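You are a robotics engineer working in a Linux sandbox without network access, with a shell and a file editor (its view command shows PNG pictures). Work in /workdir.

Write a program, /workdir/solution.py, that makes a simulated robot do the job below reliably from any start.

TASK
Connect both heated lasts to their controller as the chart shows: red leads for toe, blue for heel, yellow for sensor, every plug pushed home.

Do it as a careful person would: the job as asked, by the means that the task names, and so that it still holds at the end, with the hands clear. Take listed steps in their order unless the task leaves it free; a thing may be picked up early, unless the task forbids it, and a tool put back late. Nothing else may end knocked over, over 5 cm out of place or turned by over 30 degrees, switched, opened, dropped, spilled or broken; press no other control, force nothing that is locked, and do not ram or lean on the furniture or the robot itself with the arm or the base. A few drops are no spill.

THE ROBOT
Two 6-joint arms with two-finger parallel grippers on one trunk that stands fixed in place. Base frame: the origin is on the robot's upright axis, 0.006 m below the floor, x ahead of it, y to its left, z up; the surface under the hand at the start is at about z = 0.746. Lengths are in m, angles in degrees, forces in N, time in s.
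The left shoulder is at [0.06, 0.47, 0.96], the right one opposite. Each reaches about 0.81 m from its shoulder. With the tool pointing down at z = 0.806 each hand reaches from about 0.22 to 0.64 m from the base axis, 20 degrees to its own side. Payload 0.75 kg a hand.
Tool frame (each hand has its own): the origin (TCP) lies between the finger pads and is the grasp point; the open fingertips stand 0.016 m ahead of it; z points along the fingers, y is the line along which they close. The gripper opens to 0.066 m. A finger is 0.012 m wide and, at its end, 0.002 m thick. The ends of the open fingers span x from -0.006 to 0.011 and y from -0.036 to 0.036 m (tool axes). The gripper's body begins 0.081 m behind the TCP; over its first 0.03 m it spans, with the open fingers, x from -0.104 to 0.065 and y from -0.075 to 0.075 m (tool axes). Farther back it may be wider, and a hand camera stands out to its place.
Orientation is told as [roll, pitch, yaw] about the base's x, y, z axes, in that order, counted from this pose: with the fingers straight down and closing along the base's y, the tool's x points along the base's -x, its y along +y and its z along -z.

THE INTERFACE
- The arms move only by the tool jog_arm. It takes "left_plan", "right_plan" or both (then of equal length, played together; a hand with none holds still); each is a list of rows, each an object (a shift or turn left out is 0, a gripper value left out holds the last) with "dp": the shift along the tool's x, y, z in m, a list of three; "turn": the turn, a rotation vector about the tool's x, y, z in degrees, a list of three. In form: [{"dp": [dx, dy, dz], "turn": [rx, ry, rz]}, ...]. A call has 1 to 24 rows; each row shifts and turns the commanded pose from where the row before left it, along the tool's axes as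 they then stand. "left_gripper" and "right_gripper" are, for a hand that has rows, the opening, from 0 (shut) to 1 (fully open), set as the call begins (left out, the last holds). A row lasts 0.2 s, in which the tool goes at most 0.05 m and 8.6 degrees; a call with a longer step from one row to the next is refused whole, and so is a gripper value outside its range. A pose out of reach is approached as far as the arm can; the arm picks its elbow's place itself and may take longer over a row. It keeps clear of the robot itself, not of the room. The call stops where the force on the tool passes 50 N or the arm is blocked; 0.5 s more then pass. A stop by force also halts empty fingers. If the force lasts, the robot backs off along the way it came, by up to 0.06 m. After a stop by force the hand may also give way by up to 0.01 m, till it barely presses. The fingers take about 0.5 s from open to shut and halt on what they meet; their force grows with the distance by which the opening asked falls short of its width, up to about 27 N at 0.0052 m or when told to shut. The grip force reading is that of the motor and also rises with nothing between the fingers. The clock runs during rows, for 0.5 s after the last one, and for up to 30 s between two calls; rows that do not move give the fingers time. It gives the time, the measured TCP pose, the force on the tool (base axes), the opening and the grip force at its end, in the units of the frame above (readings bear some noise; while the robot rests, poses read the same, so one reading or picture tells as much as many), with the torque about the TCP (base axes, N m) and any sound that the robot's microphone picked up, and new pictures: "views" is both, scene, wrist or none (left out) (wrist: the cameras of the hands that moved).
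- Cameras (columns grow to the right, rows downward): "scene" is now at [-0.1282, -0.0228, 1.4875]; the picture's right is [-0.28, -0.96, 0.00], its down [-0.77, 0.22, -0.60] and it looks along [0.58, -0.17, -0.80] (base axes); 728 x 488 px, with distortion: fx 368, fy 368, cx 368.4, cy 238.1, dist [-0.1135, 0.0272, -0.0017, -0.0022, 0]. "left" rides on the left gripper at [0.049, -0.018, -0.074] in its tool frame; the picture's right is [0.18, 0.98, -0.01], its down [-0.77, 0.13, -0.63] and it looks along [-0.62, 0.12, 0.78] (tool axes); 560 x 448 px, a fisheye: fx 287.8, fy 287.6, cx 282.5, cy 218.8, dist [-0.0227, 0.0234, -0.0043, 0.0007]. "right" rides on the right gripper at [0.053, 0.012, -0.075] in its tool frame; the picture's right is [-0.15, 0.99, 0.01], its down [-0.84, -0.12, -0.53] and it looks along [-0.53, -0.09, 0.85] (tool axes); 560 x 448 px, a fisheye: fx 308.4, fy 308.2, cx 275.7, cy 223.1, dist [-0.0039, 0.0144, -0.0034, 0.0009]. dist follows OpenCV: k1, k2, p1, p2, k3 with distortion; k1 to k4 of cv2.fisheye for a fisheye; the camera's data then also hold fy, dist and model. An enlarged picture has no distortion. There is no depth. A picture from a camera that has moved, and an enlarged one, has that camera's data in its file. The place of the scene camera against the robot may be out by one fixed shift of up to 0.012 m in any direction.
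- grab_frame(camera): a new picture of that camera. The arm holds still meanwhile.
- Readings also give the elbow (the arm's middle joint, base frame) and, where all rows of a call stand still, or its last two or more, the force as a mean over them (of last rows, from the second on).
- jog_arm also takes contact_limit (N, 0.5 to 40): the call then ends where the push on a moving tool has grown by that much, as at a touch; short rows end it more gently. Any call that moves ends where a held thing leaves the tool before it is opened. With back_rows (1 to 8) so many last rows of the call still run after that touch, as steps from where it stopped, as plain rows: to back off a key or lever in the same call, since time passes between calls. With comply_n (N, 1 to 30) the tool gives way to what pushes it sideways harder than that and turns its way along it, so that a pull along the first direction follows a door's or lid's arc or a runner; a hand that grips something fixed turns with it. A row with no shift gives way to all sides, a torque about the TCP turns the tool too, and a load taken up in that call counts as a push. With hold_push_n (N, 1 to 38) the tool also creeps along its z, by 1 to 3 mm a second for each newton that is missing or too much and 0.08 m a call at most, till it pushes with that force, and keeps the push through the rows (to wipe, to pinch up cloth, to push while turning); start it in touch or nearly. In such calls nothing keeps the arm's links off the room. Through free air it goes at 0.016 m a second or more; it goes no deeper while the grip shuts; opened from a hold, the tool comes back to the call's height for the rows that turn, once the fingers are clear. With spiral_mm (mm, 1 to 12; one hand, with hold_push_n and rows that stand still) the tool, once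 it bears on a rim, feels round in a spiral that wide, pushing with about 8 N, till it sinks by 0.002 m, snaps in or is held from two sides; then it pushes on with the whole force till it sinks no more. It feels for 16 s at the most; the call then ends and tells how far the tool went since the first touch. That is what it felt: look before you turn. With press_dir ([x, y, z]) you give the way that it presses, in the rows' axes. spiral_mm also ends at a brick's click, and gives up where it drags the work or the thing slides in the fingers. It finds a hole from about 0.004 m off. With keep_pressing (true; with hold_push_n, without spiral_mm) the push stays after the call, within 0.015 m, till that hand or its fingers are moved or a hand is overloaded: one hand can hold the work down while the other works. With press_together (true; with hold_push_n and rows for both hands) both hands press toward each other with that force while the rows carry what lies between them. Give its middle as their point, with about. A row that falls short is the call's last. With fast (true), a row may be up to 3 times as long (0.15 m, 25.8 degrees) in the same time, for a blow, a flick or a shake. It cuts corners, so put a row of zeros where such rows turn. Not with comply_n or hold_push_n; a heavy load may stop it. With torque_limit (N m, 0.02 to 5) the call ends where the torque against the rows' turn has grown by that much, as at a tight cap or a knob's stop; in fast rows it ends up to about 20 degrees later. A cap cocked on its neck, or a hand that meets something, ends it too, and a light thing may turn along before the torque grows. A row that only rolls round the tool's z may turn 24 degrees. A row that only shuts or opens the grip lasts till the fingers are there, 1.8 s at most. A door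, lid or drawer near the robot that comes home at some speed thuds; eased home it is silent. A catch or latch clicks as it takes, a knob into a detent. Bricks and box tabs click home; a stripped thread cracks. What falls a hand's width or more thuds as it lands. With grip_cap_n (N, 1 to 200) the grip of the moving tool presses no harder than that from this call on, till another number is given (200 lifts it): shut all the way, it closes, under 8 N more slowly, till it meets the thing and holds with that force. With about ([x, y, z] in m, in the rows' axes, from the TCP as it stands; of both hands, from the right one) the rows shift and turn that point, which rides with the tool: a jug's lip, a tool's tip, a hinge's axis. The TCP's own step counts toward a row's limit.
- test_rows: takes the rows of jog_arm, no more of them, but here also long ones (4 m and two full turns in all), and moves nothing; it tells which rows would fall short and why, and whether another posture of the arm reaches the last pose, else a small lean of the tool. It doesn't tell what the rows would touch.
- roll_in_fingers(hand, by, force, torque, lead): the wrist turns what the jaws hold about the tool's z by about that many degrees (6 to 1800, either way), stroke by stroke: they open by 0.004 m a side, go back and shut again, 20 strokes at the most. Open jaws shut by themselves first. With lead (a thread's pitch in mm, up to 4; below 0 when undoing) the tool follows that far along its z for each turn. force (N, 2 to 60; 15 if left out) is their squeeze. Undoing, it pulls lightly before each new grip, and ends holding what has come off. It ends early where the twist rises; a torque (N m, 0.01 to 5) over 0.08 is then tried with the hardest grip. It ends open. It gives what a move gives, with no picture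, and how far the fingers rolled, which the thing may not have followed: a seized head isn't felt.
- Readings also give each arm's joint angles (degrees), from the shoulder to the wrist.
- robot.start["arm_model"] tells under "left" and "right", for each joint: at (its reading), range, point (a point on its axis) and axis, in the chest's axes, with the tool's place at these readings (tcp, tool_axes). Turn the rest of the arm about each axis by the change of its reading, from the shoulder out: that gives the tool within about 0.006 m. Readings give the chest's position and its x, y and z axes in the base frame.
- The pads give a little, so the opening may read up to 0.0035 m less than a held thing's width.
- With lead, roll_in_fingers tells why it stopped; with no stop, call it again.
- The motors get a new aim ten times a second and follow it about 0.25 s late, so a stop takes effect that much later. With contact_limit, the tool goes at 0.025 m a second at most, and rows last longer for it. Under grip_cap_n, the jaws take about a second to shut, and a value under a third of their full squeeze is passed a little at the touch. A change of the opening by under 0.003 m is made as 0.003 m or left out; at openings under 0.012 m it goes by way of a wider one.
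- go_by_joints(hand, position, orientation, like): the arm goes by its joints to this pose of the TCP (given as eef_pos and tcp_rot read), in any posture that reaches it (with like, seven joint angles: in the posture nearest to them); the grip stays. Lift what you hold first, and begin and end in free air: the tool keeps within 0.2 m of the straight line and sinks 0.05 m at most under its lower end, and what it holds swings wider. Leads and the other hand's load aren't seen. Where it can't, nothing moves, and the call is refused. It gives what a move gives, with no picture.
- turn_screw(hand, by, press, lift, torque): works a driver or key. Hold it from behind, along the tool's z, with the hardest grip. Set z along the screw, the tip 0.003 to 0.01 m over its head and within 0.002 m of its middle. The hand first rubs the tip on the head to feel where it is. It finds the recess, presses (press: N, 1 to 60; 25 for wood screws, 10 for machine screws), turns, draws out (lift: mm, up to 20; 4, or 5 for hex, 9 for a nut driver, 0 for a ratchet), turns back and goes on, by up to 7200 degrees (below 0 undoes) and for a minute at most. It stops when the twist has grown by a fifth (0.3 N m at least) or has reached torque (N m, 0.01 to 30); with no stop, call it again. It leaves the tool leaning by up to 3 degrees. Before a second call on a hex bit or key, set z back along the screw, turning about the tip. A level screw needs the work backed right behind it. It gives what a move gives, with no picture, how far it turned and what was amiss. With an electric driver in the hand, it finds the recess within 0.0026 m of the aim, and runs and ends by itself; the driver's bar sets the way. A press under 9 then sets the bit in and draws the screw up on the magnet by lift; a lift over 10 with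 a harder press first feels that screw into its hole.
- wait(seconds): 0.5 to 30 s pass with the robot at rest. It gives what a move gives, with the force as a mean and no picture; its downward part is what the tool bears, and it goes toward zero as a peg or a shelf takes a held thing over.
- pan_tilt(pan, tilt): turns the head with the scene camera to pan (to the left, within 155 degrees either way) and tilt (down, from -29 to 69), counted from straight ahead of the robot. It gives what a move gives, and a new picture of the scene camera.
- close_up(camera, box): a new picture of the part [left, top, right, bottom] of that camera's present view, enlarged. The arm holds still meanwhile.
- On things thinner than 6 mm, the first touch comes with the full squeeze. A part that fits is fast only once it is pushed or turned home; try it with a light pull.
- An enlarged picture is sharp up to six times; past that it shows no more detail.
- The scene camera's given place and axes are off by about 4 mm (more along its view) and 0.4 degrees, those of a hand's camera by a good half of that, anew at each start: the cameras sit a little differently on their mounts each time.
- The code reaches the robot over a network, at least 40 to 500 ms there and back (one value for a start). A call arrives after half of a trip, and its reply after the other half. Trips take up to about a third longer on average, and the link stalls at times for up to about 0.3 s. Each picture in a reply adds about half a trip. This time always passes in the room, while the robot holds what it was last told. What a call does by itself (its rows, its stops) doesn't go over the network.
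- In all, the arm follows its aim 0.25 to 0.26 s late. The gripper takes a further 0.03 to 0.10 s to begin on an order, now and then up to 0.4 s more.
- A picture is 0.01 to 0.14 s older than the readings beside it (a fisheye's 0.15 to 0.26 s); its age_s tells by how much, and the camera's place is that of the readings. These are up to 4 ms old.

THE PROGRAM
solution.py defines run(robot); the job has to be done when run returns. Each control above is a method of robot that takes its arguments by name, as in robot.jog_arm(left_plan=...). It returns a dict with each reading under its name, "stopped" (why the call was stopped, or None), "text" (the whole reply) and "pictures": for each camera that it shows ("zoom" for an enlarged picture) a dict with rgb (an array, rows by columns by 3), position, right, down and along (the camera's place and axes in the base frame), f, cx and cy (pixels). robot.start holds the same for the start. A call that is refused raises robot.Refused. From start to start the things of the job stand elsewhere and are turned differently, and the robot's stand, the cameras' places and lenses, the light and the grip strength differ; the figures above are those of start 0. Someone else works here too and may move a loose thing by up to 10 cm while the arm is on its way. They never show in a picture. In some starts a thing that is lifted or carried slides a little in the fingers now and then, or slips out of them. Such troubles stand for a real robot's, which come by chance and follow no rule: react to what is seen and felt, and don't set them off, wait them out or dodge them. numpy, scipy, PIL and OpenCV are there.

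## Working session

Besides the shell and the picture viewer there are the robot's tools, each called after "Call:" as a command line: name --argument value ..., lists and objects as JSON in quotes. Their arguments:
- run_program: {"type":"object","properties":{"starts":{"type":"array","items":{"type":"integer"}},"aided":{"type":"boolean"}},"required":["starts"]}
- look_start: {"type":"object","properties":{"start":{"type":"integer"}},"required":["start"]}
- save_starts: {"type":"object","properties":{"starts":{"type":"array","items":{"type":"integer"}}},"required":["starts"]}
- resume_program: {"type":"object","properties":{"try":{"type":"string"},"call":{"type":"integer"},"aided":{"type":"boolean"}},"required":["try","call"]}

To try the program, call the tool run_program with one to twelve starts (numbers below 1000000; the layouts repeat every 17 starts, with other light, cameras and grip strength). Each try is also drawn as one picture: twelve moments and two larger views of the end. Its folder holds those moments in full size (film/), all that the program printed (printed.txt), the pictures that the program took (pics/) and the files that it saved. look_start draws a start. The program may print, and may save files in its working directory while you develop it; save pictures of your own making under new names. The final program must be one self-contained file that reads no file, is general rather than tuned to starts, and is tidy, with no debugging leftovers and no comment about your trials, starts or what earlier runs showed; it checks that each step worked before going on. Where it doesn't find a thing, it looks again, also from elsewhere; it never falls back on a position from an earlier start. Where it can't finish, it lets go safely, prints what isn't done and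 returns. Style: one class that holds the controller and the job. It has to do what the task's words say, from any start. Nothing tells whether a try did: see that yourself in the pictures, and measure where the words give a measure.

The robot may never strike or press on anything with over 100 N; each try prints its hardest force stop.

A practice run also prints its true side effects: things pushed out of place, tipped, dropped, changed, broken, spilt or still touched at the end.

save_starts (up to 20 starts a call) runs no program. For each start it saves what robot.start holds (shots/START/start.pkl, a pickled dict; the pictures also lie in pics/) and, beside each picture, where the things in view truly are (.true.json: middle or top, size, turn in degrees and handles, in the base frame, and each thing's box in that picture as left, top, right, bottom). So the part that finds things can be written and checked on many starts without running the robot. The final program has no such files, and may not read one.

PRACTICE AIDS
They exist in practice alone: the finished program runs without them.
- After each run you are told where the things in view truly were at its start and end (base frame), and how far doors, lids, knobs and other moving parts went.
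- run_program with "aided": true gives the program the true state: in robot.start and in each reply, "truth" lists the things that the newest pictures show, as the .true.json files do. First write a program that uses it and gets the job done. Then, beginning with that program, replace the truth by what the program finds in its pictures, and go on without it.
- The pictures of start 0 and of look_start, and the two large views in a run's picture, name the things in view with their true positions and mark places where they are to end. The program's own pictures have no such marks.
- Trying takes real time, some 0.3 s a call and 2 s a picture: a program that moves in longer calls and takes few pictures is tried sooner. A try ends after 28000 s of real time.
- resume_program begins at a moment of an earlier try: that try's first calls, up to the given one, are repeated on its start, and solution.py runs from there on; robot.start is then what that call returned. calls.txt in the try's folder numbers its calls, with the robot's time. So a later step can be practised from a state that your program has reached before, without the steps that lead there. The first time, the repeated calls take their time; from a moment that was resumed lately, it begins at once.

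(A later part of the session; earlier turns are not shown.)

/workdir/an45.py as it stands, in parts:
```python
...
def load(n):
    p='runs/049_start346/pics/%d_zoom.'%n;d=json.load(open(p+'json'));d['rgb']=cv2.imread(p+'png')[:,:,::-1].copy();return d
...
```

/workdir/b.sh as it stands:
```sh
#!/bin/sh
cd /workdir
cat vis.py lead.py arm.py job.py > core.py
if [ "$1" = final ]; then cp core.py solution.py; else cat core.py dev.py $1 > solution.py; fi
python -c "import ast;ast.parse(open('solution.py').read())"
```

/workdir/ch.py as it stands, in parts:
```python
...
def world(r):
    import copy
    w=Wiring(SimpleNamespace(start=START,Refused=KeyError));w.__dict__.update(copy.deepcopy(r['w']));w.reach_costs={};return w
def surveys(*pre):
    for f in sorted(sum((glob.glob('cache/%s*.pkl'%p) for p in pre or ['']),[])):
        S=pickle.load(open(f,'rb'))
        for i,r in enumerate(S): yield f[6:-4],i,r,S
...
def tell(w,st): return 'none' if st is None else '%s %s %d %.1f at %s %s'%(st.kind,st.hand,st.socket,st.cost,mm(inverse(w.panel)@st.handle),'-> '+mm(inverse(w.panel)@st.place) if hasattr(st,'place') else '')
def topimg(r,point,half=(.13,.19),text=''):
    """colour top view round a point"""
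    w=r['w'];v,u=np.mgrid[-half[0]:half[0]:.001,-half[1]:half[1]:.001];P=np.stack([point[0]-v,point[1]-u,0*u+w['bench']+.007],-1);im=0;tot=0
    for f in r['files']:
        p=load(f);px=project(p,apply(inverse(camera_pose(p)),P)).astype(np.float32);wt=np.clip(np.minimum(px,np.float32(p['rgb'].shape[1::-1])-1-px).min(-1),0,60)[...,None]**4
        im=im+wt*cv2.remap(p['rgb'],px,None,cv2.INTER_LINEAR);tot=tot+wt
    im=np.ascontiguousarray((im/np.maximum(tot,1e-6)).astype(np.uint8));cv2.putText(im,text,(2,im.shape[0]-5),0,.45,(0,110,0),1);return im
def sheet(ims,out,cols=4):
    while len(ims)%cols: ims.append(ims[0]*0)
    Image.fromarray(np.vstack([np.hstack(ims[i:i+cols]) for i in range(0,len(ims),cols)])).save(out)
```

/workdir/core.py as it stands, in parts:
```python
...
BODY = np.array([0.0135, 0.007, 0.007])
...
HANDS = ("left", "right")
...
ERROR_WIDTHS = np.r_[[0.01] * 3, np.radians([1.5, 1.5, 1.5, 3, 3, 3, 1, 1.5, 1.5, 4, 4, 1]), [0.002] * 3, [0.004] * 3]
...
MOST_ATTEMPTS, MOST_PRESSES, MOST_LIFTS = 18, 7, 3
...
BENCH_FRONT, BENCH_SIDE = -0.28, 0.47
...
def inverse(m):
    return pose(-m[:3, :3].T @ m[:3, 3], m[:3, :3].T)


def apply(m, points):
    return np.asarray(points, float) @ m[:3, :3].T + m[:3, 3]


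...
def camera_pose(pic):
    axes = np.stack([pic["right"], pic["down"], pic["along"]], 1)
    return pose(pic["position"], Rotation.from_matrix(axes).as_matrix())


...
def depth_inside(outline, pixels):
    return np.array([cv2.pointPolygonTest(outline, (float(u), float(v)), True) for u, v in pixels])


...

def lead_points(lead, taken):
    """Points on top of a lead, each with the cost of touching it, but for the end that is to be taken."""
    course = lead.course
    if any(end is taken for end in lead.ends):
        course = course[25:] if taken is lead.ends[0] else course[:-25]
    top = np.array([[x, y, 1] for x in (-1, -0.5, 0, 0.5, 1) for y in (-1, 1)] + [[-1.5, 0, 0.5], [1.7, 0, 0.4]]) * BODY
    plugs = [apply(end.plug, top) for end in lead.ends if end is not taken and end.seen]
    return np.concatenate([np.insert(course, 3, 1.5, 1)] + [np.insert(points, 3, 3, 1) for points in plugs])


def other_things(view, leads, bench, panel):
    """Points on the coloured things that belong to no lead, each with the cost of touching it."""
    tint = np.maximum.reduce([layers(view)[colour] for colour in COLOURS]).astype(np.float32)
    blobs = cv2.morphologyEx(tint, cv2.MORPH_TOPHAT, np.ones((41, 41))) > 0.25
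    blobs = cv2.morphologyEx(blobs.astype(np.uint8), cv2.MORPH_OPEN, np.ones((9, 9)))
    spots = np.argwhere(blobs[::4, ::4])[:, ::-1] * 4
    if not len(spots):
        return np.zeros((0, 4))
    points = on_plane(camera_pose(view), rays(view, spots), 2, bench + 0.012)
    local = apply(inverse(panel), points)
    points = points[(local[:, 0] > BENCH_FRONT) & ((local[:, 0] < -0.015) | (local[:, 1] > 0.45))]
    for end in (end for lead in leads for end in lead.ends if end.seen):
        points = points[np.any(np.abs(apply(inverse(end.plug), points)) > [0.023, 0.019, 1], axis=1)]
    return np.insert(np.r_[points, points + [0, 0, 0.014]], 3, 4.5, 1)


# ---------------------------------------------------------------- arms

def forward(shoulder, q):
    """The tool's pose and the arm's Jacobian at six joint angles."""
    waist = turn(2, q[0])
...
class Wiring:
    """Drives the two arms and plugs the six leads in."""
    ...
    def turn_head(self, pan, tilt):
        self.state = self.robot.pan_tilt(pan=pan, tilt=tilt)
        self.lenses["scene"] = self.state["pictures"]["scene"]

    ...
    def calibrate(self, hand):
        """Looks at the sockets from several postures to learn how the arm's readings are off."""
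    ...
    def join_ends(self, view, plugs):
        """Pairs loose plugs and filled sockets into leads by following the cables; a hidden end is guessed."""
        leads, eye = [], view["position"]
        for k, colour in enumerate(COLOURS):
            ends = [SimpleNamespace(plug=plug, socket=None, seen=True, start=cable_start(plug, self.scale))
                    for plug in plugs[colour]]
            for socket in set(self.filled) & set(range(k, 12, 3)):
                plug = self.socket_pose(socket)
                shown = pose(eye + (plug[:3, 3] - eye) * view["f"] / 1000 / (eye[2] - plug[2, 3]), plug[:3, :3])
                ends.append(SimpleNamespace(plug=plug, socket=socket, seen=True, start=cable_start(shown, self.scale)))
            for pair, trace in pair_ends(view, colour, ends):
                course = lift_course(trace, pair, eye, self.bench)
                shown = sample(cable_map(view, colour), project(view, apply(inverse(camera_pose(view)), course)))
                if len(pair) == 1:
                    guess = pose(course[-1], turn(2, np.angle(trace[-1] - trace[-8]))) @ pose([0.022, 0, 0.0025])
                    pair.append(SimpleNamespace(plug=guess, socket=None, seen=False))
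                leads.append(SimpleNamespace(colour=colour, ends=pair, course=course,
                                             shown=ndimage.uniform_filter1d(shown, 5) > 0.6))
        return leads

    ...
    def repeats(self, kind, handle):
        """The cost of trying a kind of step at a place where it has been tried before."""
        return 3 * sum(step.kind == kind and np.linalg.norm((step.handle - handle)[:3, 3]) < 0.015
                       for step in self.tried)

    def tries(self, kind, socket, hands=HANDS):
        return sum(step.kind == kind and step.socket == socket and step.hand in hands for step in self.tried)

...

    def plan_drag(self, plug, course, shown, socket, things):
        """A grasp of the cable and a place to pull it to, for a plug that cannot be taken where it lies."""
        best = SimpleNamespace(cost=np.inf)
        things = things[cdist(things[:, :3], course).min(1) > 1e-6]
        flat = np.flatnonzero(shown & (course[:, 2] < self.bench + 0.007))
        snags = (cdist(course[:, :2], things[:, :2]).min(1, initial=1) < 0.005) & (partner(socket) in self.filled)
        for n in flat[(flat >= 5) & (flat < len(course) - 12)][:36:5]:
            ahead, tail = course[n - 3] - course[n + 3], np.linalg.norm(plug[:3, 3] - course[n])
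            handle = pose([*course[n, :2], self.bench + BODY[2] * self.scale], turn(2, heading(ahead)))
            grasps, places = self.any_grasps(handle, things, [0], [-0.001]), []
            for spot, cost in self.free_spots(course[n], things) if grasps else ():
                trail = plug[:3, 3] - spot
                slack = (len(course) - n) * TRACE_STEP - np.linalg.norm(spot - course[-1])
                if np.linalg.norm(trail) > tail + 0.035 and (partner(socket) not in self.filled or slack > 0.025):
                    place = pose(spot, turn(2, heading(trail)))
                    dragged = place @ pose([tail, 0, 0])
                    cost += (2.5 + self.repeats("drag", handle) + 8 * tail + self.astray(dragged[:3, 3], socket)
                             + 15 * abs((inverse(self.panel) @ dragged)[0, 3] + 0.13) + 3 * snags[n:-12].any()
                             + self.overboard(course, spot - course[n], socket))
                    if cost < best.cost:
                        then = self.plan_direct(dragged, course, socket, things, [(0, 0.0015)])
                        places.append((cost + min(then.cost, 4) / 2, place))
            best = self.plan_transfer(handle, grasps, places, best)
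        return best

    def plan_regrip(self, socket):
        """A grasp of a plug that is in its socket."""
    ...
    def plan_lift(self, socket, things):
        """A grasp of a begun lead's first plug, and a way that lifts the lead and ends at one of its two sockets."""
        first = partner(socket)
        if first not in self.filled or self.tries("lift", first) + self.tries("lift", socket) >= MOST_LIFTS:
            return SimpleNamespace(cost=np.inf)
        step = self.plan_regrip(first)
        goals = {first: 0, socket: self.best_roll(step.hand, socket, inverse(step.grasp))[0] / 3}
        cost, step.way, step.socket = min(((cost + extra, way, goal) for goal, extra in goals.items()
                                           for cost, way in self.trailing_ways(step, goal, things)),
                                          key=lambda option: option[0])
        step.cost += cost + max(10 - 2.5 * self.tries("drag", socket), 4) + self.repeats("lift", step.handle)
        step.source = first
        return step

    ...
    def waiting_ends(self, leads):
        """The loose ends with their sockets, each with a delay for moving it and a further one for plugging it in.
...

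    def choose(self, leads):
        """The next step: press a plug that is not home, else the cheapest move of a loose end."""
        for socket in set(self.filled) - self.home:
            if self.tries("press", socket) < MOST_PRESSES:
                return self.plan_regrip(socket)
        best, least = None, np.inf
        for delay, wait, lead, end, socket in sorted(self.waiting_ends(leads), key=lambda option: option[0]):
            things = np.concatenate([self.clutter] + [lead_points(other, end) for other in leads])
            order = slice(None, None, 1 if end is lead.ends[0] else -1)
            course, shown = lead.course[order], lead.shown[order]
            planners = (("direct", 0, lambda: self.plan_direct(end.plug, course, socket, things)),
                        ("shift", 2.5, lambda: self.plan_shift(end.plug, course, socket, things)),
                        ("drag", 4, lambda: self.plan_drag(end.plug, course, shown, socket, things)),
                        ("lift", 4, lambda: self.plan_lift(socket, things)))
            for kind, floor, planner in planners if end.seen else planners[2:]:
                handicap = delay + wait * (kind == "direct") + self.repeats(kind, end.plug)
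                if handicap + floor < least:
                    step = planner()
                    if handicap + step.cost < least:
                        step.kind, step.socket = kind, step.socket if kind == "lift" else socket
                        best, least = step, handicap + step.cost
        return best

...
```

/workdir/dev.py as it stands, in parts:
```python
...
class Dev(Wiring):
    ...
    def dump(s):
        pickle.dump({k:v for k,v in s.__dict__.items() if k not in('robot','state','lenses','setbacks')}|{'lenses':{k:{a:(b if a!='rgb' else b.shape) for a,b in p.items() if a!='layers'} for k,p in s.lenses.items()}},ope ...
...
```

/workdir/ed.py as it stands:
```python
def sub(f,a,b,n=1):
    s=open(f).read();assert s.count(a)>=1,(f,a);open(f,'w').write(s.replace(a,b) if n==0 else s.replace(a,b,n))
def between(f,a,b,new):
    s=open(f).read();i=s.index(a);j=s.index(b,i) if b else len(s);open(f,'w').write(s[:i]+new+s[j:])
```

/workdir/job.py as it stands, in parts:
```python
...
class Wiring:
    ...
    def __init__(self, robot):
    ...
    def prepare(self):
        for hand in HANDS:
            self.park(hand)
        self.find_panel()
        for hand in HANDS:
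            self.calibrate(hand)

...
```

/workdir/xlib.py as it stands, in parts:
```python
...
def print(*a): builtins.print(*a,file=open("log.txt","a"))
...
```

View /tmp/a.png

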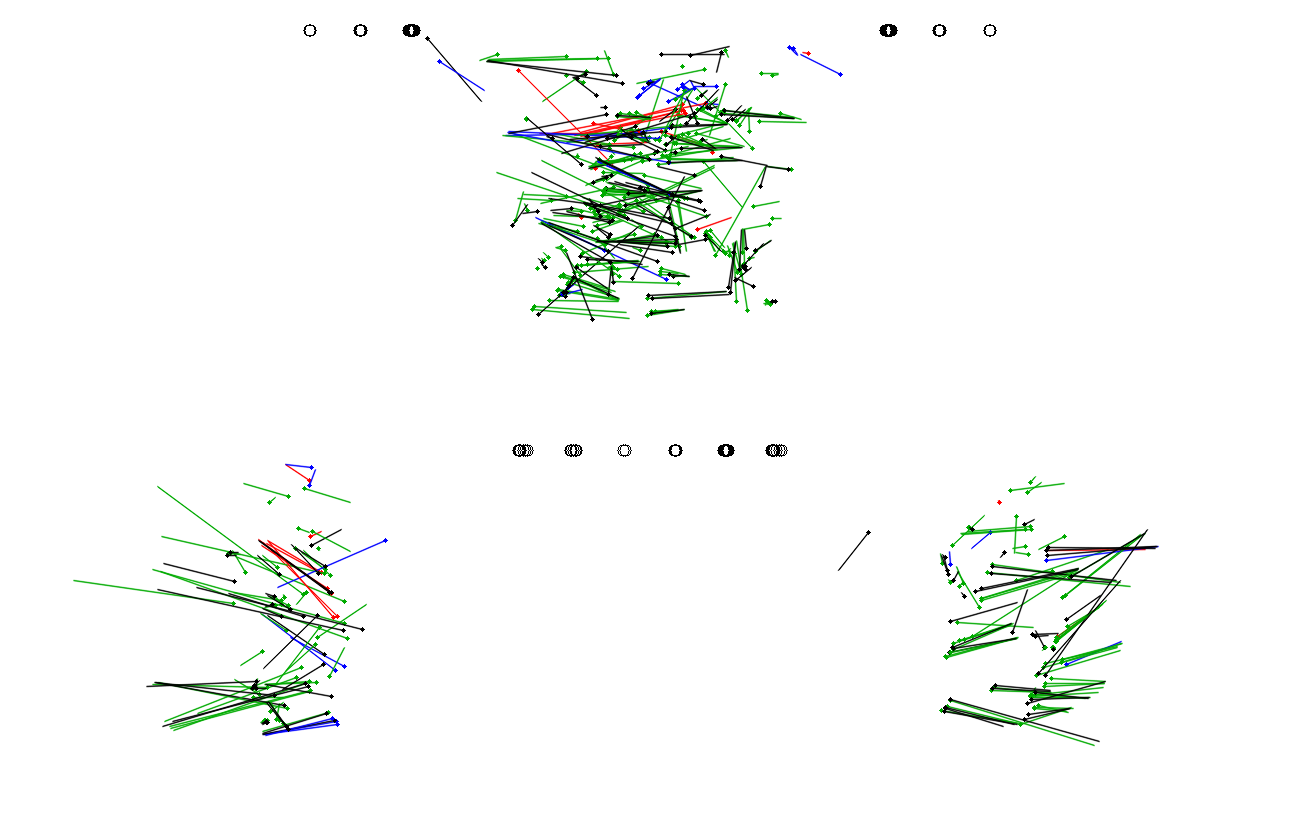

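```bash
cd /workdir && python - <<'E'
from ed import *
between('lead.py','def lead_points(lead, taken):','def other_things(','''def lead_points(lead, taken):
    """Points on top of a lead, each with the cost of touching it, but for the end that is to be taken.

    The plugs of a lead that hangs over the bench's edge get a wide berth, since a nudge may let it slide off.
    """
    course = lead.course
    if any(end is taken for end in lead.ends):
        course = course[25:] if taken is lead.ends[0] else course[:-25]
    top = np.array([[x, y, 1] for x in (-1, -0.5, 0, 0.5, 1) for y in (-1, 1)] + [[-1.5, 0, 0.5], [1.7, 0, 0.4]]) * BODY
    top, cost = (np.r_[top, top * [1.4, 2, 1]], 9) if lead.overhangs else (top, 3)
    plugs = [apply(end.plug, top) for end in lead.ends if end is not taken and end.seen]
    return np.concatenate([np.insert(course, 3, cost / 2, 1)] + [np.insert(points, 3, cost, 1) for points in plugs])


def penned(course, socket, leads):
    """Which points of a lead, counted from its loose end, have slid into the loop of a finished one.

    Lifting them from there to a socket outside that loop would hook the two cables together.
    """
    inside = np.zeros(len(course), bool)
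    for lead in leads:
        first, last = lead.ends
        if None not in (first.socket, last.socket) and (socket < first.socket) == (socket < last.socket):
            loop = np.r_[[first.plug[:2, 3]], lead.course[:, :2], [last.plug[:2, 3]]]
            depth = depth_inside(np.float32(loop), course[:, :2])
            inside |= (depth > 0) & (np.minimum.accumulate(depth[::-1])[::-1] < -0.01)
    return inside


''')
sub('job.py' if 'leads.append(SimpleNamespace(colour=colour' in open('job.py').read() else 'lead.py','''                leads.append(SimpleNamespace(colour=colour, ends=pair, course=course,
''','''                overhangs = (all(end.socket is None for end in pair)
                             and apply(inverse(self.panel), course)[:, 0].min() < BENCH_FRONT)
                leads.append(SimpleNamespace(colour=colour, ends=pair, course=course, overhangs=overhangs,
''')
sub('job.py','''            course, shown = lead.course[order], lead.shown[order]
''','''            course = lead.course[order]
            hooks = penned(np.r_[[end.plug[:3, 3]], course], socket, leads)
            holds = lead.shown[order] & ~hooks[1:]
''')
sub('job.py','lambda: self.plan_drag(end.plug, course, shown, socket, things)','lambda: self.plan_drag(end.plug, course, holds, socket, things)')
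sub('job.py','def plan_drag(self, plug, course, shown, socket, things):','def plan_drag(self, plug, course, holds, socket, things):')
sub('job.py','flat = np.flatnonzero(shown & ','flat = np.flatnonzero(holds & ')
sub('job.py','''                handicap = delay + wait * (kind == "direct") + self.repeats(kind, end.plug)
''','''                handicap = (delay + wait * (kind == "direct") + 12 * (hooks[0] and kind in ("direct", "shift"))
                            + self.repeats(kind, end.plug))
''')
sub('job.py','''        step.cost += cost + max(10 - 2.5 * self.tries("drag", socket), 4) + self.repeats("lift", step.handle)
''','''        failures = self.tries("drag", socket) + max(self.attempts[socket] - 2, 0)
        step.cost += cost + max(10 - 2.5 * failures, 4) + self.repeats("lift", step.handle)
''')
E
./b.sh; awk 'length>120' core.py
cat > an54.py <<'E'
# old vs new planner on cached surveys where the new rules can matter
from ch import *
import importlib.util
sp=importlib.util.spec_from_file_location('old','v/core_v31.py');old=importlib.util.module_from_spec(sp);sp.loader.exec_module(old)
n=0
for name,i,r,S in surveys(*sys.argv[1:]):
    w=world(r);L=r['leads']
    for l in L: l.overhangs=all(e.socket is None for e in l.ends) and apply(inverse(w.panel),l.course)[:,0].min()<BENCH_FRONT
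    W=sorted(w.waiting_ends(L),key=lambda o:o[0]);W=[x for x in W if x[0]<W[0][0]+4]
    pen=any(penned(np.r_[[e.plug[:3,3]],l.course[::1 if e is l.ends[0] else -1]],so,L)[:30].any() for _,_,l,e,so in W)
    near=any(o.overhangs and o is not l and cdist(lead_points(o,None)[:,:3],[e.plug[:3,3]]).min()<.09 for _,_,l,e,so in W for o in L)
    if not(pen or near or any(w.attempts[x[4]]>2 for x in W)): continue
    o=old.Wiring.__new__(old.Wiring);o.__dict__.update(world(r).__dict__);n+=1
    a,b=tell(w,o.choose(L)),tell(w,w.choose(L))
    if a!=b: print(name,i,'PN'[near and not pen],a,' => ',b,flush=True)
print(n)
E
export OMP_NUM_THREADS=1; timeout 560 python an54.py 061 060 047 > /tmp/o1 2>&1 & timeout 560 python an54.py 059 046 043 > /tmp/o2 2>&1; wait; cat /tmp/o1 /tmp/o2
```

```text
047_start324 18 P lift left 5 11.7 at -14,219,0   =>  lift left 5 9.2 at -14,219,0 
047_start327 9 N direct right 4 1.9 at -195,40,-89   =>  shift right 4 3.8 at -195,40,-89 -> -160,40,-89
047_start328 6 N drag right 6 6.9 at -169,-87,106 -> -124,-167,114  =>  direct right 6 7.7 at -181,-43,102 
047_start333 6 P drag right 6 6.8 at -91,-10,83 -> -160,-130,67  =>  drag right 6 6.9 at -94,-30,78 -> -160,-150,69
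060_start372 6 N shift left 4 3.8 at -174,36,-76 -> -160,76,-89  =>  shift left 4 3.9 at -174,36,-76 -> -125,36,-78
061_start377 10 P shift right 5 5.4 at -75,-40,-83 -> -125,0,-93  =>  drag left 5 7.1 at -90,63,-65 -> -160,103,-59
061_start378 9 N direct right 4 2.0 at -211,36,-99   =>  shift right 4 3.4 at -211,36,-99 -> -159,36,-45
061_start386 9 N shift right 5 5.2 at -216,18,-113 -> -159,98,-87  =>  drag left 5 7.6 at -198,61,-100 -> -159,101,-124
78
043_start293 12 N shift right 4 3.0 at -200,40,-92 -> -159,40,-90  =>  shift right 4 4.5 at -200,40,-92 -> -159,40,-90
043_start304 6 N direct right 4 2.0 at -169,39,-74   =>  direct right 4 2.3 at -169,39,-74 
046_start310 9 N direct right 4 0.8 at -183,66,-75   =>  direct right 4 2.7 at -183,66,-75 
059_start355 6 N direct right 4 0.1 at -165,62,-66   =>  direct right 4 0.8 at -165,62,-66 
059_start361 10 N direct right 4 2.7 at -223,27,-108   =>  shift right 4 4.6 at -223,27,-108 -> -159,27,-93
96
```

```bash
cd /workdir && diff v/core_v31.py core.py; cat > an55.py <<'E'
from ch import *
ims=[]
for pre,k in (('047_start328',6),('047_start327',9),('061_start378',9),('059_start361',10),('043_start293',12),('046_start310',9),('061_start386',8),('061_start386',9)):
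    for name,i,r,S in surveys(pre):
        if i==k:
            w=world(r);ims.append(topimg(r,apply(w.panel,[-.19,0,0]),(.17,.19),f'{name} {i}'))
            print(name,[(l.colour,round(apply(inverse(w.panel),l.course)[:,0].min()*1e3)) for l in r['leads']])
sheet(ims,'/tmp/a.png')
E
python an55.py
```

```text
674c674,677
<     """Points on top of a lead, each with the cost of touching it, but for the end that is to be taken."""
---
>     """Points on top of a lead, each with the cost of touching it, but for the end that is to be taken.
> 
>     The plugs of a lead that hangs over the bench's edge get a wide berth, since a nudge may let it slide off.
>     """
678a682
>     top, cost = (np.r_[top, top * [1.4, 2, 1]], 9) if lead.overhangs else (top, 3)
680c684,699
<     return np.concatenate([np.insert(course, 3, 1.5, 1)] + [np.insert(points, 3, 3, 1) for points in plugs])
---
>     return np.concatenate([np.insert(course, 3, cost / 2, 1)] + [np.insert(points, 3, cost, 1) for points in plugs])
> 
> 
> def penned(course, socket, leads):
>     """Which points of a lead, counted from its loose end, have slid into the loop of a finished one.
> 
>     Lifting them from there to a socket outside that loop would hook the two cables together.
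>     """
>     inside = np.zeros(len(course), bool)
>     for lead in leads:
>         first, last = lead.ends
>         if None not in (first.socket, last.socket) and (socket < first.socket) == (socket < last.socket):
>             loop = np.r_[[first.plug[:2, 3]], lead.course[:, :2], [last.plug[:2, 3]]]
>             depth = depth_inside(np.float32(loop), course[:, :2])
>             inside |= (depth > 0) & (np.minimum.accumulate(depth[::-1])[::-1] < -0.01)
>     return inside
1169c1188,1190
<                 leads.append(SimpleNamespace(colour=colour, ends=pair, course=course,
---
>                 overhangs = (all(end.socket is None for end in pair)
>                              and apply(inverse(self.panel), course)[:, 0].min() < BENCH_FRONT)
>                 leads.append(SimpleNamespace(colour=colour, ends=pair, course=course, overhangs=overhangs,
1309c1330
<     def plan_drag(self, plug, course, shown, socket, things):
---
>     def plan_drag(self, plug, course, holds, socket, things):
1313c1334
<         flat = np.flatnonzero(shown & (course[:, 2] < self.bench + 0.007))
---
>         flat = np.flatnonzero(holds & (course[:, 2] < self.bench + 0.007))
1367c1388,1389
<         step.cost += cost + max(10 - 2.5 * self.tries("drag", socket), 4) + self.repeats("lift", step.handle)
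---
>         failures = self.tries("drag", socket) + max(self.attempts[socket] - 2, 0)
>         step.cost += cost + max(10 - 2.5 * failures, 4) + self.repeats("lift", step.handle)
1418c1440,1442
<             course, shown = lead.course[order], lead.shown[order]
---
>             course = lead.course[order]
>             hooks = penned(np.r_[[end.plug[:3, 3]], course], socket, leads)
>             holds = lead.shown[order] & ~hooks[1:]
1421c1445
<                         ("drag", 4, lambda: self.plan_drag(end.plug, course, shown, socket, things)),
---
>                         ("drag", 4, lambda: self.plan_drag(end.plug, course, holds, socket, things)),
1424c1448,1449
<                 handicap = delay + wait * (kind == "direct") + self.repeats(kind, end.plug)
---
>                 handicap = (delay + wait * (kind == "direct") + 12 * (hooks[0] and kind in ("direct", "shift"))
>                             + self.repeats(kind, end.plug))
047_start328 [('red', -120), ('red', -175), ('blue', -227), ('blue', -209), ('yellow', -201), ('yellow', -280)]
047_start327 [('red', -125), ('red', -307), ('blue', -127), ('blue', -200), ('yellow', -128), ('yellow', -196)]
061_start378 [('red', -125), ('red', -307), ('blue', -127), ('blue', -206), ('yellow', -128), ('yellow', -197)]
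059_start361 [('red', -124), ('red', -300), ('blue', -126), ('blue', -213), ('yellow', -127), ('yellow', -196)]
043_start293 [('red', -127), ('red', -307), ('blue', -125), ('blue', -201), ('yellow', -128), ('yellow', -192)]
046_start310 [('red', -127), ('red', -308), ('blue', -127), ('blue', -209), ('yellow', -130), ('yellow', -198)]
061_start386 [('red', -328), ('red', -140), ('blue', -126), ('blue', -183), ('yellow', -133), ('yellow', -175)]
061_start386 [('red', -328), ('red', -140), ('blue', -125), ('blue', -183), ('yellow', -132), ('yellow', -204)]
```

View /tmp/a.png

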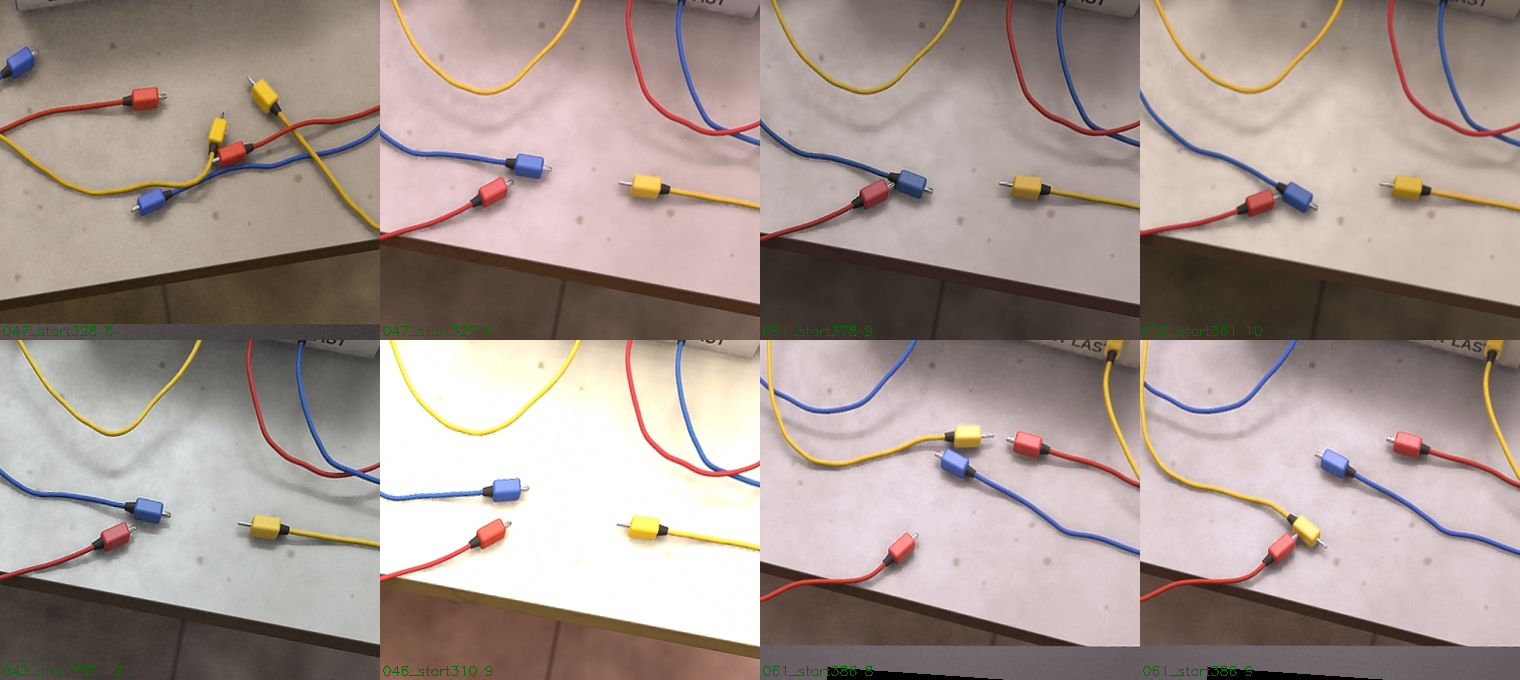

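```bash
cd /workdir && python - <<'E'
from ed import *
sub('lead.py','''but for the end that is to be taken.

    The plugs of a lead that hangs over the bench's edge get a wide berth, since a nudge may let it slide off.
    """
''','''but for the end that is to be taken."""
''')
sub('lead.py','''    top, cost = (np.r_[top, top * [1.4, 2, 1]], 9) if lead.overhangs else (top, 3)
''','')
sub('lead.py','np.insert(course, 3, cost / 2, 1)] + [np.insert(points, 3, cost, 1)','np.insert(course, 3, 1.5, 1)] + [np.insert(points, 3, 3, 1)')
sub('job.py','''                overhangs = (all(end.socket is None for end in pair)
                             and apply(inverse(self.panel), course)[:, 0].min() < BENCH_FRONT)
''','')
sub('job.py',' overhangs=overhangs,','')
between('job.py','    def choose(self, leads):','            things = np.concatenate([self.clutter]','''    def endangers(self, step, lead):
        """Whether a step comes close to a free lead that hangs over the bench's edge and could slide off."""
        return (all(end.socket is None and end.plug is not step.handle for end in lead.ends)
                and apply(inverse(self.panel), lead.course)[:, 0].min() < BENCH_FRONT - 0.005
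                and cdist(lead_points(lead, None)[:, :3], [step.handle[:3, 3]]).min() < 0.04)

    def choose(self, leads):
        """The next step: press a plug that is not home, else move a loose end, first that of an endangered lead."""
        for socket in set(self.filled) - self.home:
            if self.tries("press", socket) < MOST_PRESSES:
                return self.plan_regrip(socket)
        options = sorted(self.waiting_ends(leads), key=lambda option: option[0])
        step = self.cheapest(options, leads)
        urgent = [option for option in options if step and self.endangers(step, option[2])]
        return self.cheapest(urgent, leads) or step

    def cheapest(self, options, leads):
        """The cheapest move of one of these waiting ends."""
        best, least = None, np.inf
        for delay, wait, lead, end, socket in options:
''')
s=open('an54.py').read()
s=s.replace("[:,0].min()<BENCH_FRONT\n","[:,0].min()<BENCH_FRONT-.005\n")
open('an54.py','w').write(s)
E
./b.sh; awk 'length>120' core.py
export OMP_NUM_THREADS=1; timeout 560 python an54.py 061 060 047 > /tmp/o1 2>&1 & timeout 560 python an54.py 059 046 043 > /tmp/o2 2>&1; wait; cat /tmp/o1 /tmp/o2
```

```text
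047_start324 18 P lift left 5 11.7 at -14,219,0   =>  lift left 5 9.2 at -14,219,0 
047_start327 9 N direct right 4 1.9 at -195,40,-89   =>  direct left 0 0.2 at -196,366,37 
047_start338 7 N direct right 6 0.1 at -190,13,84   =>  direct right 3 0.1 at -212,66,-62 
047_start338 11 N direct right 6 0.1 at -190,11,84   =>  direct right 3 0.1 at -212,66,-62 
060_start369 9 N direct left 5 1.9 at -283,264,-93   =>  direct left 3 0.5 at -234,38,-27 
060_start372 6 N shift left 4 3.8 at -174,36,-76 -> -160,76,-89  =>  direct right 3 0.2 at -213,64,-62 
060_start372 8 N direct right 6 0.1 at -191,15,89   =>  direct right 3 0.2 at -213,64,-62 
061_start377 10 P shift right 5 5.4 at -75,-40,-83 -> -125,0,-93  =>  drag left 5 7.1 at -90,63,-65 -> -160,103,-59
061_start378 9 N direct right 4 2.0 at -211,36,-99   =>  direct left 0 0.2 at -201,370,40 
061_start386 9 N shift right 5 5.2 at -216,18,-113 -> -159,98,-87  =>  direct left 0 0.8 at -239,333,56 
74
043_start293 12 N shift right 4 3.0 at -200,40,-92 -> -159,40,-90  =>  direct left 0 0.2 at -197,367,38 
043_start304 6 N direct right 4 2.0 at -169,39,-74   =>  direct right 3 0.2 at -212,60,-62 
043_start304 7 N direct right 6 0.1 at -190,13,85   =>  direct right 3 0.2 at -212,60,-62 
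046_start310 9 N direct right 4 0.8 at -183,66,-75   =>  direct left 0 0.2 at -197,365,34 
059_start355 6 N direct right 4 0.1 at -165,62,-66   =>  direct right 3 0.1 at -211,70,-60 
059_start355 7 N direct right 6 0.1 at -190,16,83   =>  direct right 3 0.1 at -211,70,-61 
059_start356 7 N direct left 3 0.7 at -215,116,-86   =>  direct left 2 0.3 at -213,356,52 
059_start361 8 N direct right 2 3.6 at -268,202,142   =>  direct left 0 0.2 at -220,387,53 
059_start361 10 N direct right 4 2.7 at -223,27,-108   =>  direct left 0 0.2 at -220,387,53 
90
```

```bash
cd /workdir && cat > an56.py <<'E'
from ch import *
for l in open('/tmp/o1').readlines()+open('/tmp/o2').readlines():
    t=l.split()
    if len(t)<3 or t[2]!='N': continue
    r=pickle.load(open(f'cache/{t[0]}.pkl','rb'))[int(t[1])];w=world(r);x,y,_=map(float,t[8].split(','));h=apply(w.panel,[x/1e3,y/1e3,-.033])
    print(t[0],t[1],t[3],t[6],[round(cdist(lead_points(o,None)[:,:3],[h]).min()*1e3) for o in r['leads'] if all(e.socket is None for e in o.ends) and apply(inverse(w.panel),o.course)[:,0].min()<BENCH_FRONT-.005])
E
python an56.py
```

```text
047_start327 9 direct 1.9 [21]
047_start338 7 direct 0.1 [35]
047_start338 11 direct 0.1 [37]
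060_start369 9 direct 1.9 [10]
060_start372 6 shift 3.8 [30]
060_start372 8 direct 0.1 [32]
061_start378 9 direct 2.0 [17]
061_start386 9 shift 5.2 [7]
043_start293 12 shift 3.0 [19]
043_start304 6 direct 2.0 [33]
043_start304 7 direct 0.1 [30]
046_start310 9 direct 0.8 [32]
059_start355 6 direct 0.1 [34]
059_start355 7 direct 0.1 [36]
059_start356 7 direct 0.7 [23]
059_start361 8 direct 3.6 [29]
059_start361 10 direct 2.7 [15]
```

Call:
save_starts --starts '[377,386]'

```text
shots/377: start.pkl, pics/000_scene.true.json, pics/000_right.true.json, pics/000_left.true.json
shots/386: start.pkl, pics/000_scene.true.json, pics/000_right.true.json, pics/000_left.true.json
```

```bash
cd /workdir && python - <<'E'
from ed import *
sub('job.py','[step.handle[:3, 3]]).min() < 0.04)','[step.handle[:3, 3]]).min() < 0.025)')
E
cat > rf.sh <<'E'
#!/bin/sh
# rf.sh START "[home sockets]" : dev build for resuming a FINAL-build run at a parked moment
cat > /workdir/rf.py <<F

def _init(s,r):
    Wiring.__init__(s,SimpleNamespace(start=pickle.load(open('/workdir/shots/$1/start.pkl','rb')),Refused=r.Refused));s.robot,s.state=r,r.start
def _prep(s):
    s.filled={n:0. for n in $2};s.home=set(s.filled);s.rolls={n:0 for n in s.home};Wiring.prepare(s);$3
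Dev.__init__=_init;Dev.prepare=_prep
F
/workdir/b.sh rf.py
E
chmod +x rf.sh; ./rf.sh 386 "[1,2,4,8,11]"
```

```text
(no output)
```

Call:
resume_program --try "061_start386" --call 268

```text
start 386: the program ran to its end; ended at 522 s after 18 calls; force stops 0; side effects: none; picture: runs/063_start386/film.png
truly, at the start (base frame, m): red lead middle [0.301, 0.152, 0.732]; red plug middle [0.389, 0.285, 0.738], turned -116.0 degrees; red plug middle [0.318, -0.002, 0.738], turned -57.0 degrees; blue lead middle [0.494, 0.138, 0.736]; blue plug middle [0.605, 0.269, 0.738], turned -179.0 degrees; blue plug middle [0.422, -0.016, 0.738], turned 35.0 degrees; yellow lead middle [0.516, 0.182, 0.734]; yellow plug middle [0.561, 0.349, 0.738], turned -143.0 degrees; yellow plug middle [0.502, 0.011, 0.738], turned -80.0 degrees; red lead middle [0.365, -0.292, 0.734]; red plug middle [0.422, -0.128, 0.738], turned -95.0 degrees; red plug middle [0.298, -0.45, 0.738], turned -131.0 degrees; blue lead middle [0.334, -0.214, 0.734]; blue plug middle [0.404, -0.055, 0.738], turned -91.0 degrees; blue plug middle [0.281, -0.38, 0.738], turned -119.0 degrees; yellow lead middle [0.443, -0.339, 0.734]
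truly, at the end (base frame, m): red lead middle [0.301, 0.152, 0.732]; red plug middle [0.389, 0.285, 0.738], turned -116.0 degrees; red plug middle [0.317, -0.002, 0.738], turned -49.0 degrees; blue lead middle [0.488, 0.086, 0.759]; blue plug middle [0.591, 0.161, 0.774], turned 36.0 degrees; blue plug middle [0.543, -0.027, 0.774], turned 82.0 degrees; yellow lead middle [0.432, 0.095, 0.746]; yellow plug middle [0.582, 0.116, 0.774], turned -63.0 degrees; yellow plug middle [0.334, -0.028, 0.738], turned -129.0 degrees; red lead middle [0.365, -0.292, 0.734]; red plug middle [0.422, -0.128, 0.738], turned -98.0 degrees; red plug middle [0.298, -0.45, 0.738], turned -130.0 degrees; blue lead middle [0.334, -0.214, 0.734]; blue plug middle [0.403, -0.055, 0.738], turned -115.0 degrees; blue plug middle [0.281, -0.38, 0.738], turned -122.0 degrees; yellow lead middle [0.393, -0.281, 0.76]
Stopped: the sockets were not found.
Not done: the red plug for the left last is not in.
Not done: the red plug for the controller's left side is not in.
Not done: the yellow plug for the controller's left side is not in.
Not done: the red plug for the controller's right side is not in.
Not done: the blue plug for the controller's right side is not in.
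Not done: the red plug for the right last is not in.
Not done: the blue plug for the right last is not in.
```

```bash
cd /workdir && python - <<'E'
from ed import *
sub('rf.sh','Dev.__init__=_init;','''def _fp(s):
    s.turn_head(-4,50);d=pickle.load(open('/workdir/cache/061_start$1.pkl','rb'))[0]['w']
    for k in('panel','scale','row','bench'): setattr(s,k,d[k])
Dev.find_panel=_fp;Dev.__init__=_init;''')
E
./rf.sh 386 "[1,2,4,8,11]"
```

```text
(no output)
```

Call:
resume_program --try "061_start386" --call 268

```text
start 386: the program ran to its end; ended at 1153 s after 320 calls; force stops 0; side effects: none; picture: runs/064_start386/film.png
truly, at the start (base frame, m): red lead middle [0.301, 0.152, 0.732]; red plug middle [0.389, 0.285, 0.738], turned -116.0 degrees; red plug middle [0.318, -0.002, 0.738], turned -57.0 degrees; blue lead middle [0.494, 0.138, 0.736]; blue plug middle [0.605, 0.269, 0.738], turned -179.0 degrees; blue plug middle [0.422, -0.016, 0.738], turned 35.0 degrees; yellow lead middle [0.516, 0.182, 0.734]; yellow plug middle [0.561, 0.349, 0.738], turned -143.0 degrees; yellow plug middle [0.502, 0.011, 0.738], turned -80.0 degrees; red lead middle [0.365, -0.292, 0.734]; red plug middle [0.422, -0.128, 0.738], turned -95.0 degrees; red plug middle [0.298, -0.45, 0.738], turned -131.0 degrees; blue lead middle [0.334, -0.214, 0.734]; blue plug middle [0.404, -0.055, 0.738], turned -91.0 degrees; blue plug middle [0.281, -0.38, 0.738], turned -119.0 degrees; yellow lead middle [0.443, -0.339, 0.734]
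truly, at the end (base frame, m): red lead middle [0.502, 0.138, 0.762]; red plug middle [0.602, 0.206, 0.774], turned -14.0 degrees; red plug middle [0.554, 0.018, 0.774], turned 136.0 degrees; blue lead middle [0.489, 0.086, 0.756]; blue plug middle [0.591, 0.161, 0.774], turned 37.0 degrees; blue plug middle [0.543, -0.027, 0.774], turned 81.0 degrees; yellow lead middle [0.477, 0.042, 0.757]; yellow plug middle [0.582, 0.116, 0.774], turned -59.0 degrees; yellow plug middle [0.533, -0.072, 0.774], turned 79.0 degrees; red lead middle [0.416, -0.191, 0.762]; red plug middle [0.52, -0.116, 0.774], turned -69.0 degrees; red plug middle [0.47, -0.303, 0.774], turned 5.0 degrees; blue lead middle [0.404, -0.236, 0.765]; blue plug middle [0.508, -0.161, 0.774], turned -67.0 degrees; blue plug middle [0.459, -0.349, 0.775], turned -2.0 degrees; yellow lead middle [0.393, -0.28, 0.761]
All twelve plugs are home.
```

```bash
cd /workdir && ./rf.sh 377 "[0,2,3,6,7,8,9,10,11]"
```

```text
(no output)
```

Call:
resume_program --try "061_start377" --call 327

```text
start 377: the program ran to its end; ended at 841 s after 78 calls; force stops 0; side effects: none; picture: runs/065_start377/film.png
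truly, at the start (base frame, m): red lead middle [0.358, 0.098, 0.749]; red plug middle [0.403, 0.254, 0.752], turned -179.0 degrees; red plug middle [0.331, -0.068, 0.752], turned -3.0 degrees; blue lead middle [0.219, 0.143, 0.748]; blue plug middle [0.207, 0.314, 0.752], turned -91.0 degrees; blue plug middle [0.258, -0.024, 0.752], turned -111.0 degrees; yellow lead middle [0.375, 0.169, 0.749]; yellow plug middle [0.299, 0.326, 0.752], turned -152.0 degrees; yellow plug middle [0.397, -0.001, 0.752], turned -28.0 degrees; red lead middle [0.481, -0.359, 0.748]; red plug middle [0.477, -0.187, 0.752], turned -97.0 degrees; red plug middle [0.531, -0.519, 0.752], turned -61.0 degrees; blue lead middle [0.409, -0.26, 0.748]; blue plug middle [0.428, -0.094, 0.752], turned -84.0 degrees; blue plug middle [0.47, -0.415, 0.752], turned -87.0 degrees; yellow lead middle [0.383, -0.348, 0.748]
truly, at the end (base frame, m): red lead middle [0.36, 0.145, 0.771]; red plug middle [0.42, 0.254, 0.787], turned 53.0 degrees; red plug middle [0.45, 0.06, 0.787], turned -167.0 degrees; blue lead middle [0.219, 0.143, 0.748]; blue plug middle [0.258, -0.024, 0.752], turned -111.0 degrees; yellow lead middle [0.37, 0.059, 0.761]; yellow plug middle [0.436, 0.165, 0.787], turned 131.0 degrees; yellow plug middle [0.407, -0.101, 0.754], turned -170.0 degrees; red lead middle [0.407, -0.177, 0.765]; red plug middle [0.468, -0.075, 0.786], turned 25.0 degrees; red plug middle [0.497, -0.269, 0.787], turned 172.0 degrees; blue lead middle [0.413, -0.228, 0.766]; blue plug middle [0.476, -0.119, 0.787], turned -82.0 degrees; blue plug middle [0.503, -0.314, 0.787], turned -83.0 degrees; yellow lead middle [0.419, -0.27, 0.767]; yellow plug middle [0.484, -0.164, 0.787], turned -42.0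 degrees
Stopped: the right hand's camera did not find the sockets.
Not done: the blue plug for the left last is not in.
Not done: the blue plug for the controller's left side is not in.
Not done: the yellow plug for the controller's left side is not in.
```

```bash
cd /workdir && ./rf.sh 377 "[0,2,3,6,7,8,9,10,11]" "s.attempts[5]=3"
```

```text
(no output)
```

Call:
resume_program --try "061_start377" --call 387

```text
start 377: the program ran to its end; ended at 977 s after 78 calls; force stops 0; side effects: none; picture: runs/066_start377/film.png
truly, at the start (base frame, m): red lead middle [0.358, 0.098, 0.749]; red plug middle [0.403, 0.254, 0.752], turned -179.0 degrees; red plug middle [0.331, -0.068, 0.752], turned -3.0 degrees; blue lead middle [0.219, 0.143, 0.748]; blue plug middle [0.207, 0.314, 0.752], turned -91.0 degrees; blue plug middle [0.258, -0.024, 0.752], turned -111.0 degrees; yellow lead middle [0.375, 0.169, 0.749]; yellow plug middle [0.299, 0.326, 0.752], turned -152.0 degrees; yellow plug middle [0.397, -0.001, 0.752], turned -28.0 degrees; red lead middle [0.481, -0.359, 0.748]; red plug middle [0.477, -0.187, 0.752], turned -97.0 degrees; red plug middle [0.531, -0.519, 0.752], turned -61.0 degrees; blue lead middle [0.409, -0.26, 0.748]; blue plug middle [0.428, -0.094, 0.752], turned -84.0 degrees; blue plug middle [0.47, -0.415, 0.752], turned -87.0 degrees; yellow lead middle [0.383, -0.348, 0.748]
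truly, at the end (base frame, m): red lead middle [0.36, 0.145, 0.771]; red plug middle [0.42, 0.254, 0.787], turned 53.0 degrees; red plug middle [0.45, 0.06, 0.787], turned -167.0 degrees; blue lead middle [0.219, 0.143, 0.748]; blue plug middle [0.258, -0.024, 0.752], turned -111.0 degrees; yellow lead middle [0.393, 0.036, 0.775]; yellow plug middle [0.436, 0.164, 0.787], turned 79.0 degrees; yellow plug middle [0.333, -0.007, 0.758], turned -104.0 degrees; red lead middle [0.428, -0.144, 0.777]; red plug middle [0.468, -0.073, 0.788], turned 129.0 degrees; red plug middle [0.496, -0.268, 0.787], turned 177.0 degrees; blue lead middle [0.414, -0.228, 0.766]; blue plug middle [0.476, -0.119, 0.787], turned -82.0 degrees; blue plug middle [0.503, -0.314, 0.787], turned -83.0 degrees; yellow lead middle [0.419, -0.269, 0.768]; yellow plug middle [0.484, -0.163, 0.787], turned -122.0 degrees
Stopped: the right hand's camera did not find the sockets.
Not done: the blue plug for the left last is not in.
Not done: the blue plug for the controller's left side is not in.
Not done: the yellow plug for the controller's left side is not in.
```

```bash
cd /workdir && for d in $(ls -d runs/06[4-9]*); do echo $d; grep -E "STEP|SETBACK|END|!!.*stopped|PULL|SHED" $d/log.txt | sed 's/  */ /g' | cut -c1-140; done
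```

```text
runs/064_start386
 69 STEP left red 0 cost 0.8 at [-239.8 333.3 -33. ] [ 0. 0. 56.5] grasp [-35. 0. -0.] z11 
 95 STEP left red 3 cost 0.2 at [-230. 84.9 -33. ] [ -0. -0. -97.5] grasp [-35. 0. -0.] z11 
 125 STEP left yellow 5 cost 0.9 at [-219.1 15.4 -33. ] [ -0. -0. -117.5] grasp [-40. 0. -0.] z11 
 154 STEP right red 6 cost 0.6 at [-109.1 -57.4 -33. ] [ 0. 0. 90.5] grasp [-35. 0. -0.] z11 
 183 STEP right red 9 cost 2.3 at [-161.4 -278.2 -33. ] [ -0. -0. -91.8] grasp [-40. 0. -0.] z15 
 224 STEP right blue 10 cost 6.4 at [-141.7 -161.6 -33. ] [ 0. 0. -42.2] grasp [-15. 0. -0.] z9 SHIFT-drag [-200. -161.6 -33. ] [ 0. 0. -31.
 240 STEP right blue 10 cost 2.9 at [ -61.4 -266.7 -33. ] [ 0. 0. -78.2] grasp [-15. 12. -0.] z14 SHIFT-shift [ -90. -346.7 -33. ] [ 0. 0. -
 257 STEP right blue 7 cost 0.5 at [-221.2 -38.1 -33. ] [ 0. 0. 97.3] grasp [-40. 0. -0.] z11 
 289 STEP right blue 10 cost 1.2 at [-120.1 -323.2 -33. ] [ -0. -0. -103.1] grasp [-35. 0. -0.] z11 
 320 END 12 missing [] steps 9 t=966
runs/065_start377
 78 END 9 missing [1, 4, 5] steps 0 t=1036
runs/066_start377
 78 END 9 missing [1, 4, 5] steps 0 t=408
```

```bash
cd /workdir && cat > rp3.py <<'E'
# rebuilds the arm calibration of a final-build run from its pictures
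from hs import *
R='runs/'+sys.argv[1];n=R[-3:]
class W(Wiring):
    def travel(s,h,*a,**k):
        if s.q[h]: s.pic=load(s.q[h].pop(0));s.rp=camera_pose(s.pic)@inverse(s.arms[h].mount)
    def read_pose(s,h): return s.rp if hasattr(s,'rp') else super().read_pose(h)
    def picture(s,h): return s.pic
    def withdraw(s,h): pass
w=W(SimpleNamespace(start=pickle.load(open(f'shots/{n}/start.pkl','rb')),Refused=KeyError))
d=pickle.load(open(f'cache/{sys.argv[1]}.pkl','rb'))[0]['w']
for k in('panel','scale','row','bench'): setattr(w,k,d[k])
w.q={h:sorted(glob.glob(R+'/pics/*%s.png'%h))[1:] for h in HANDS};print({h:[f[-13:] for f in q] for h,q in w.q.items()})
for h in HANDS: w.calibrate(h);print(np.round(w.arms[h].errors/ERROR_WIDTHS,1))
pickle.dump({h:w.arms[h].errors for h in HANDS},open(f'shots/{n}/errors.pkl','wb'))
E
python rp3.py 061_start377; python - <<'E'
from ed import *
sub('rf.sh','Dev.find_panel=_fp;','''def _cal(s,h): s.arms[h].errors=pickle.load(open('/workdir/shots/$1/errors.pkl','rb'))[h]
Dev.calibrate=_cal;Dev.find_panel=_fp;''')
E
./rf.sh 377 "[0,2,3,6,7,8,9,10,11]"
```

```text
{'left': ['/009_left.png', '/011_left.png', '/014_left.png', '/016_left.png', '/019_left.png', '/021_left.png', '/522_left.png'], 'right': ['028_right.png', '030_right.png', '033_right.png', '036_right.png', '038_right.png', '041_right.png']}
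[-0.2 -0.4 -0.8 -0.2  0.   0.2 -0.6 -0.3 -0.2  0.   0.4  0.1 -0.  -0.2
  0.  -0.2 -0.4  0.3  0.6 -0.2 -0.1]
[-0.1 -0.6 -1.1  0.6  0.1 -0.1 -0.5  0.3  1.1  0.   0.2 -0.1 -0.1 -0.2
  0.   0.4 -0.3 -0.2  0.3  0.2  0.2]
```

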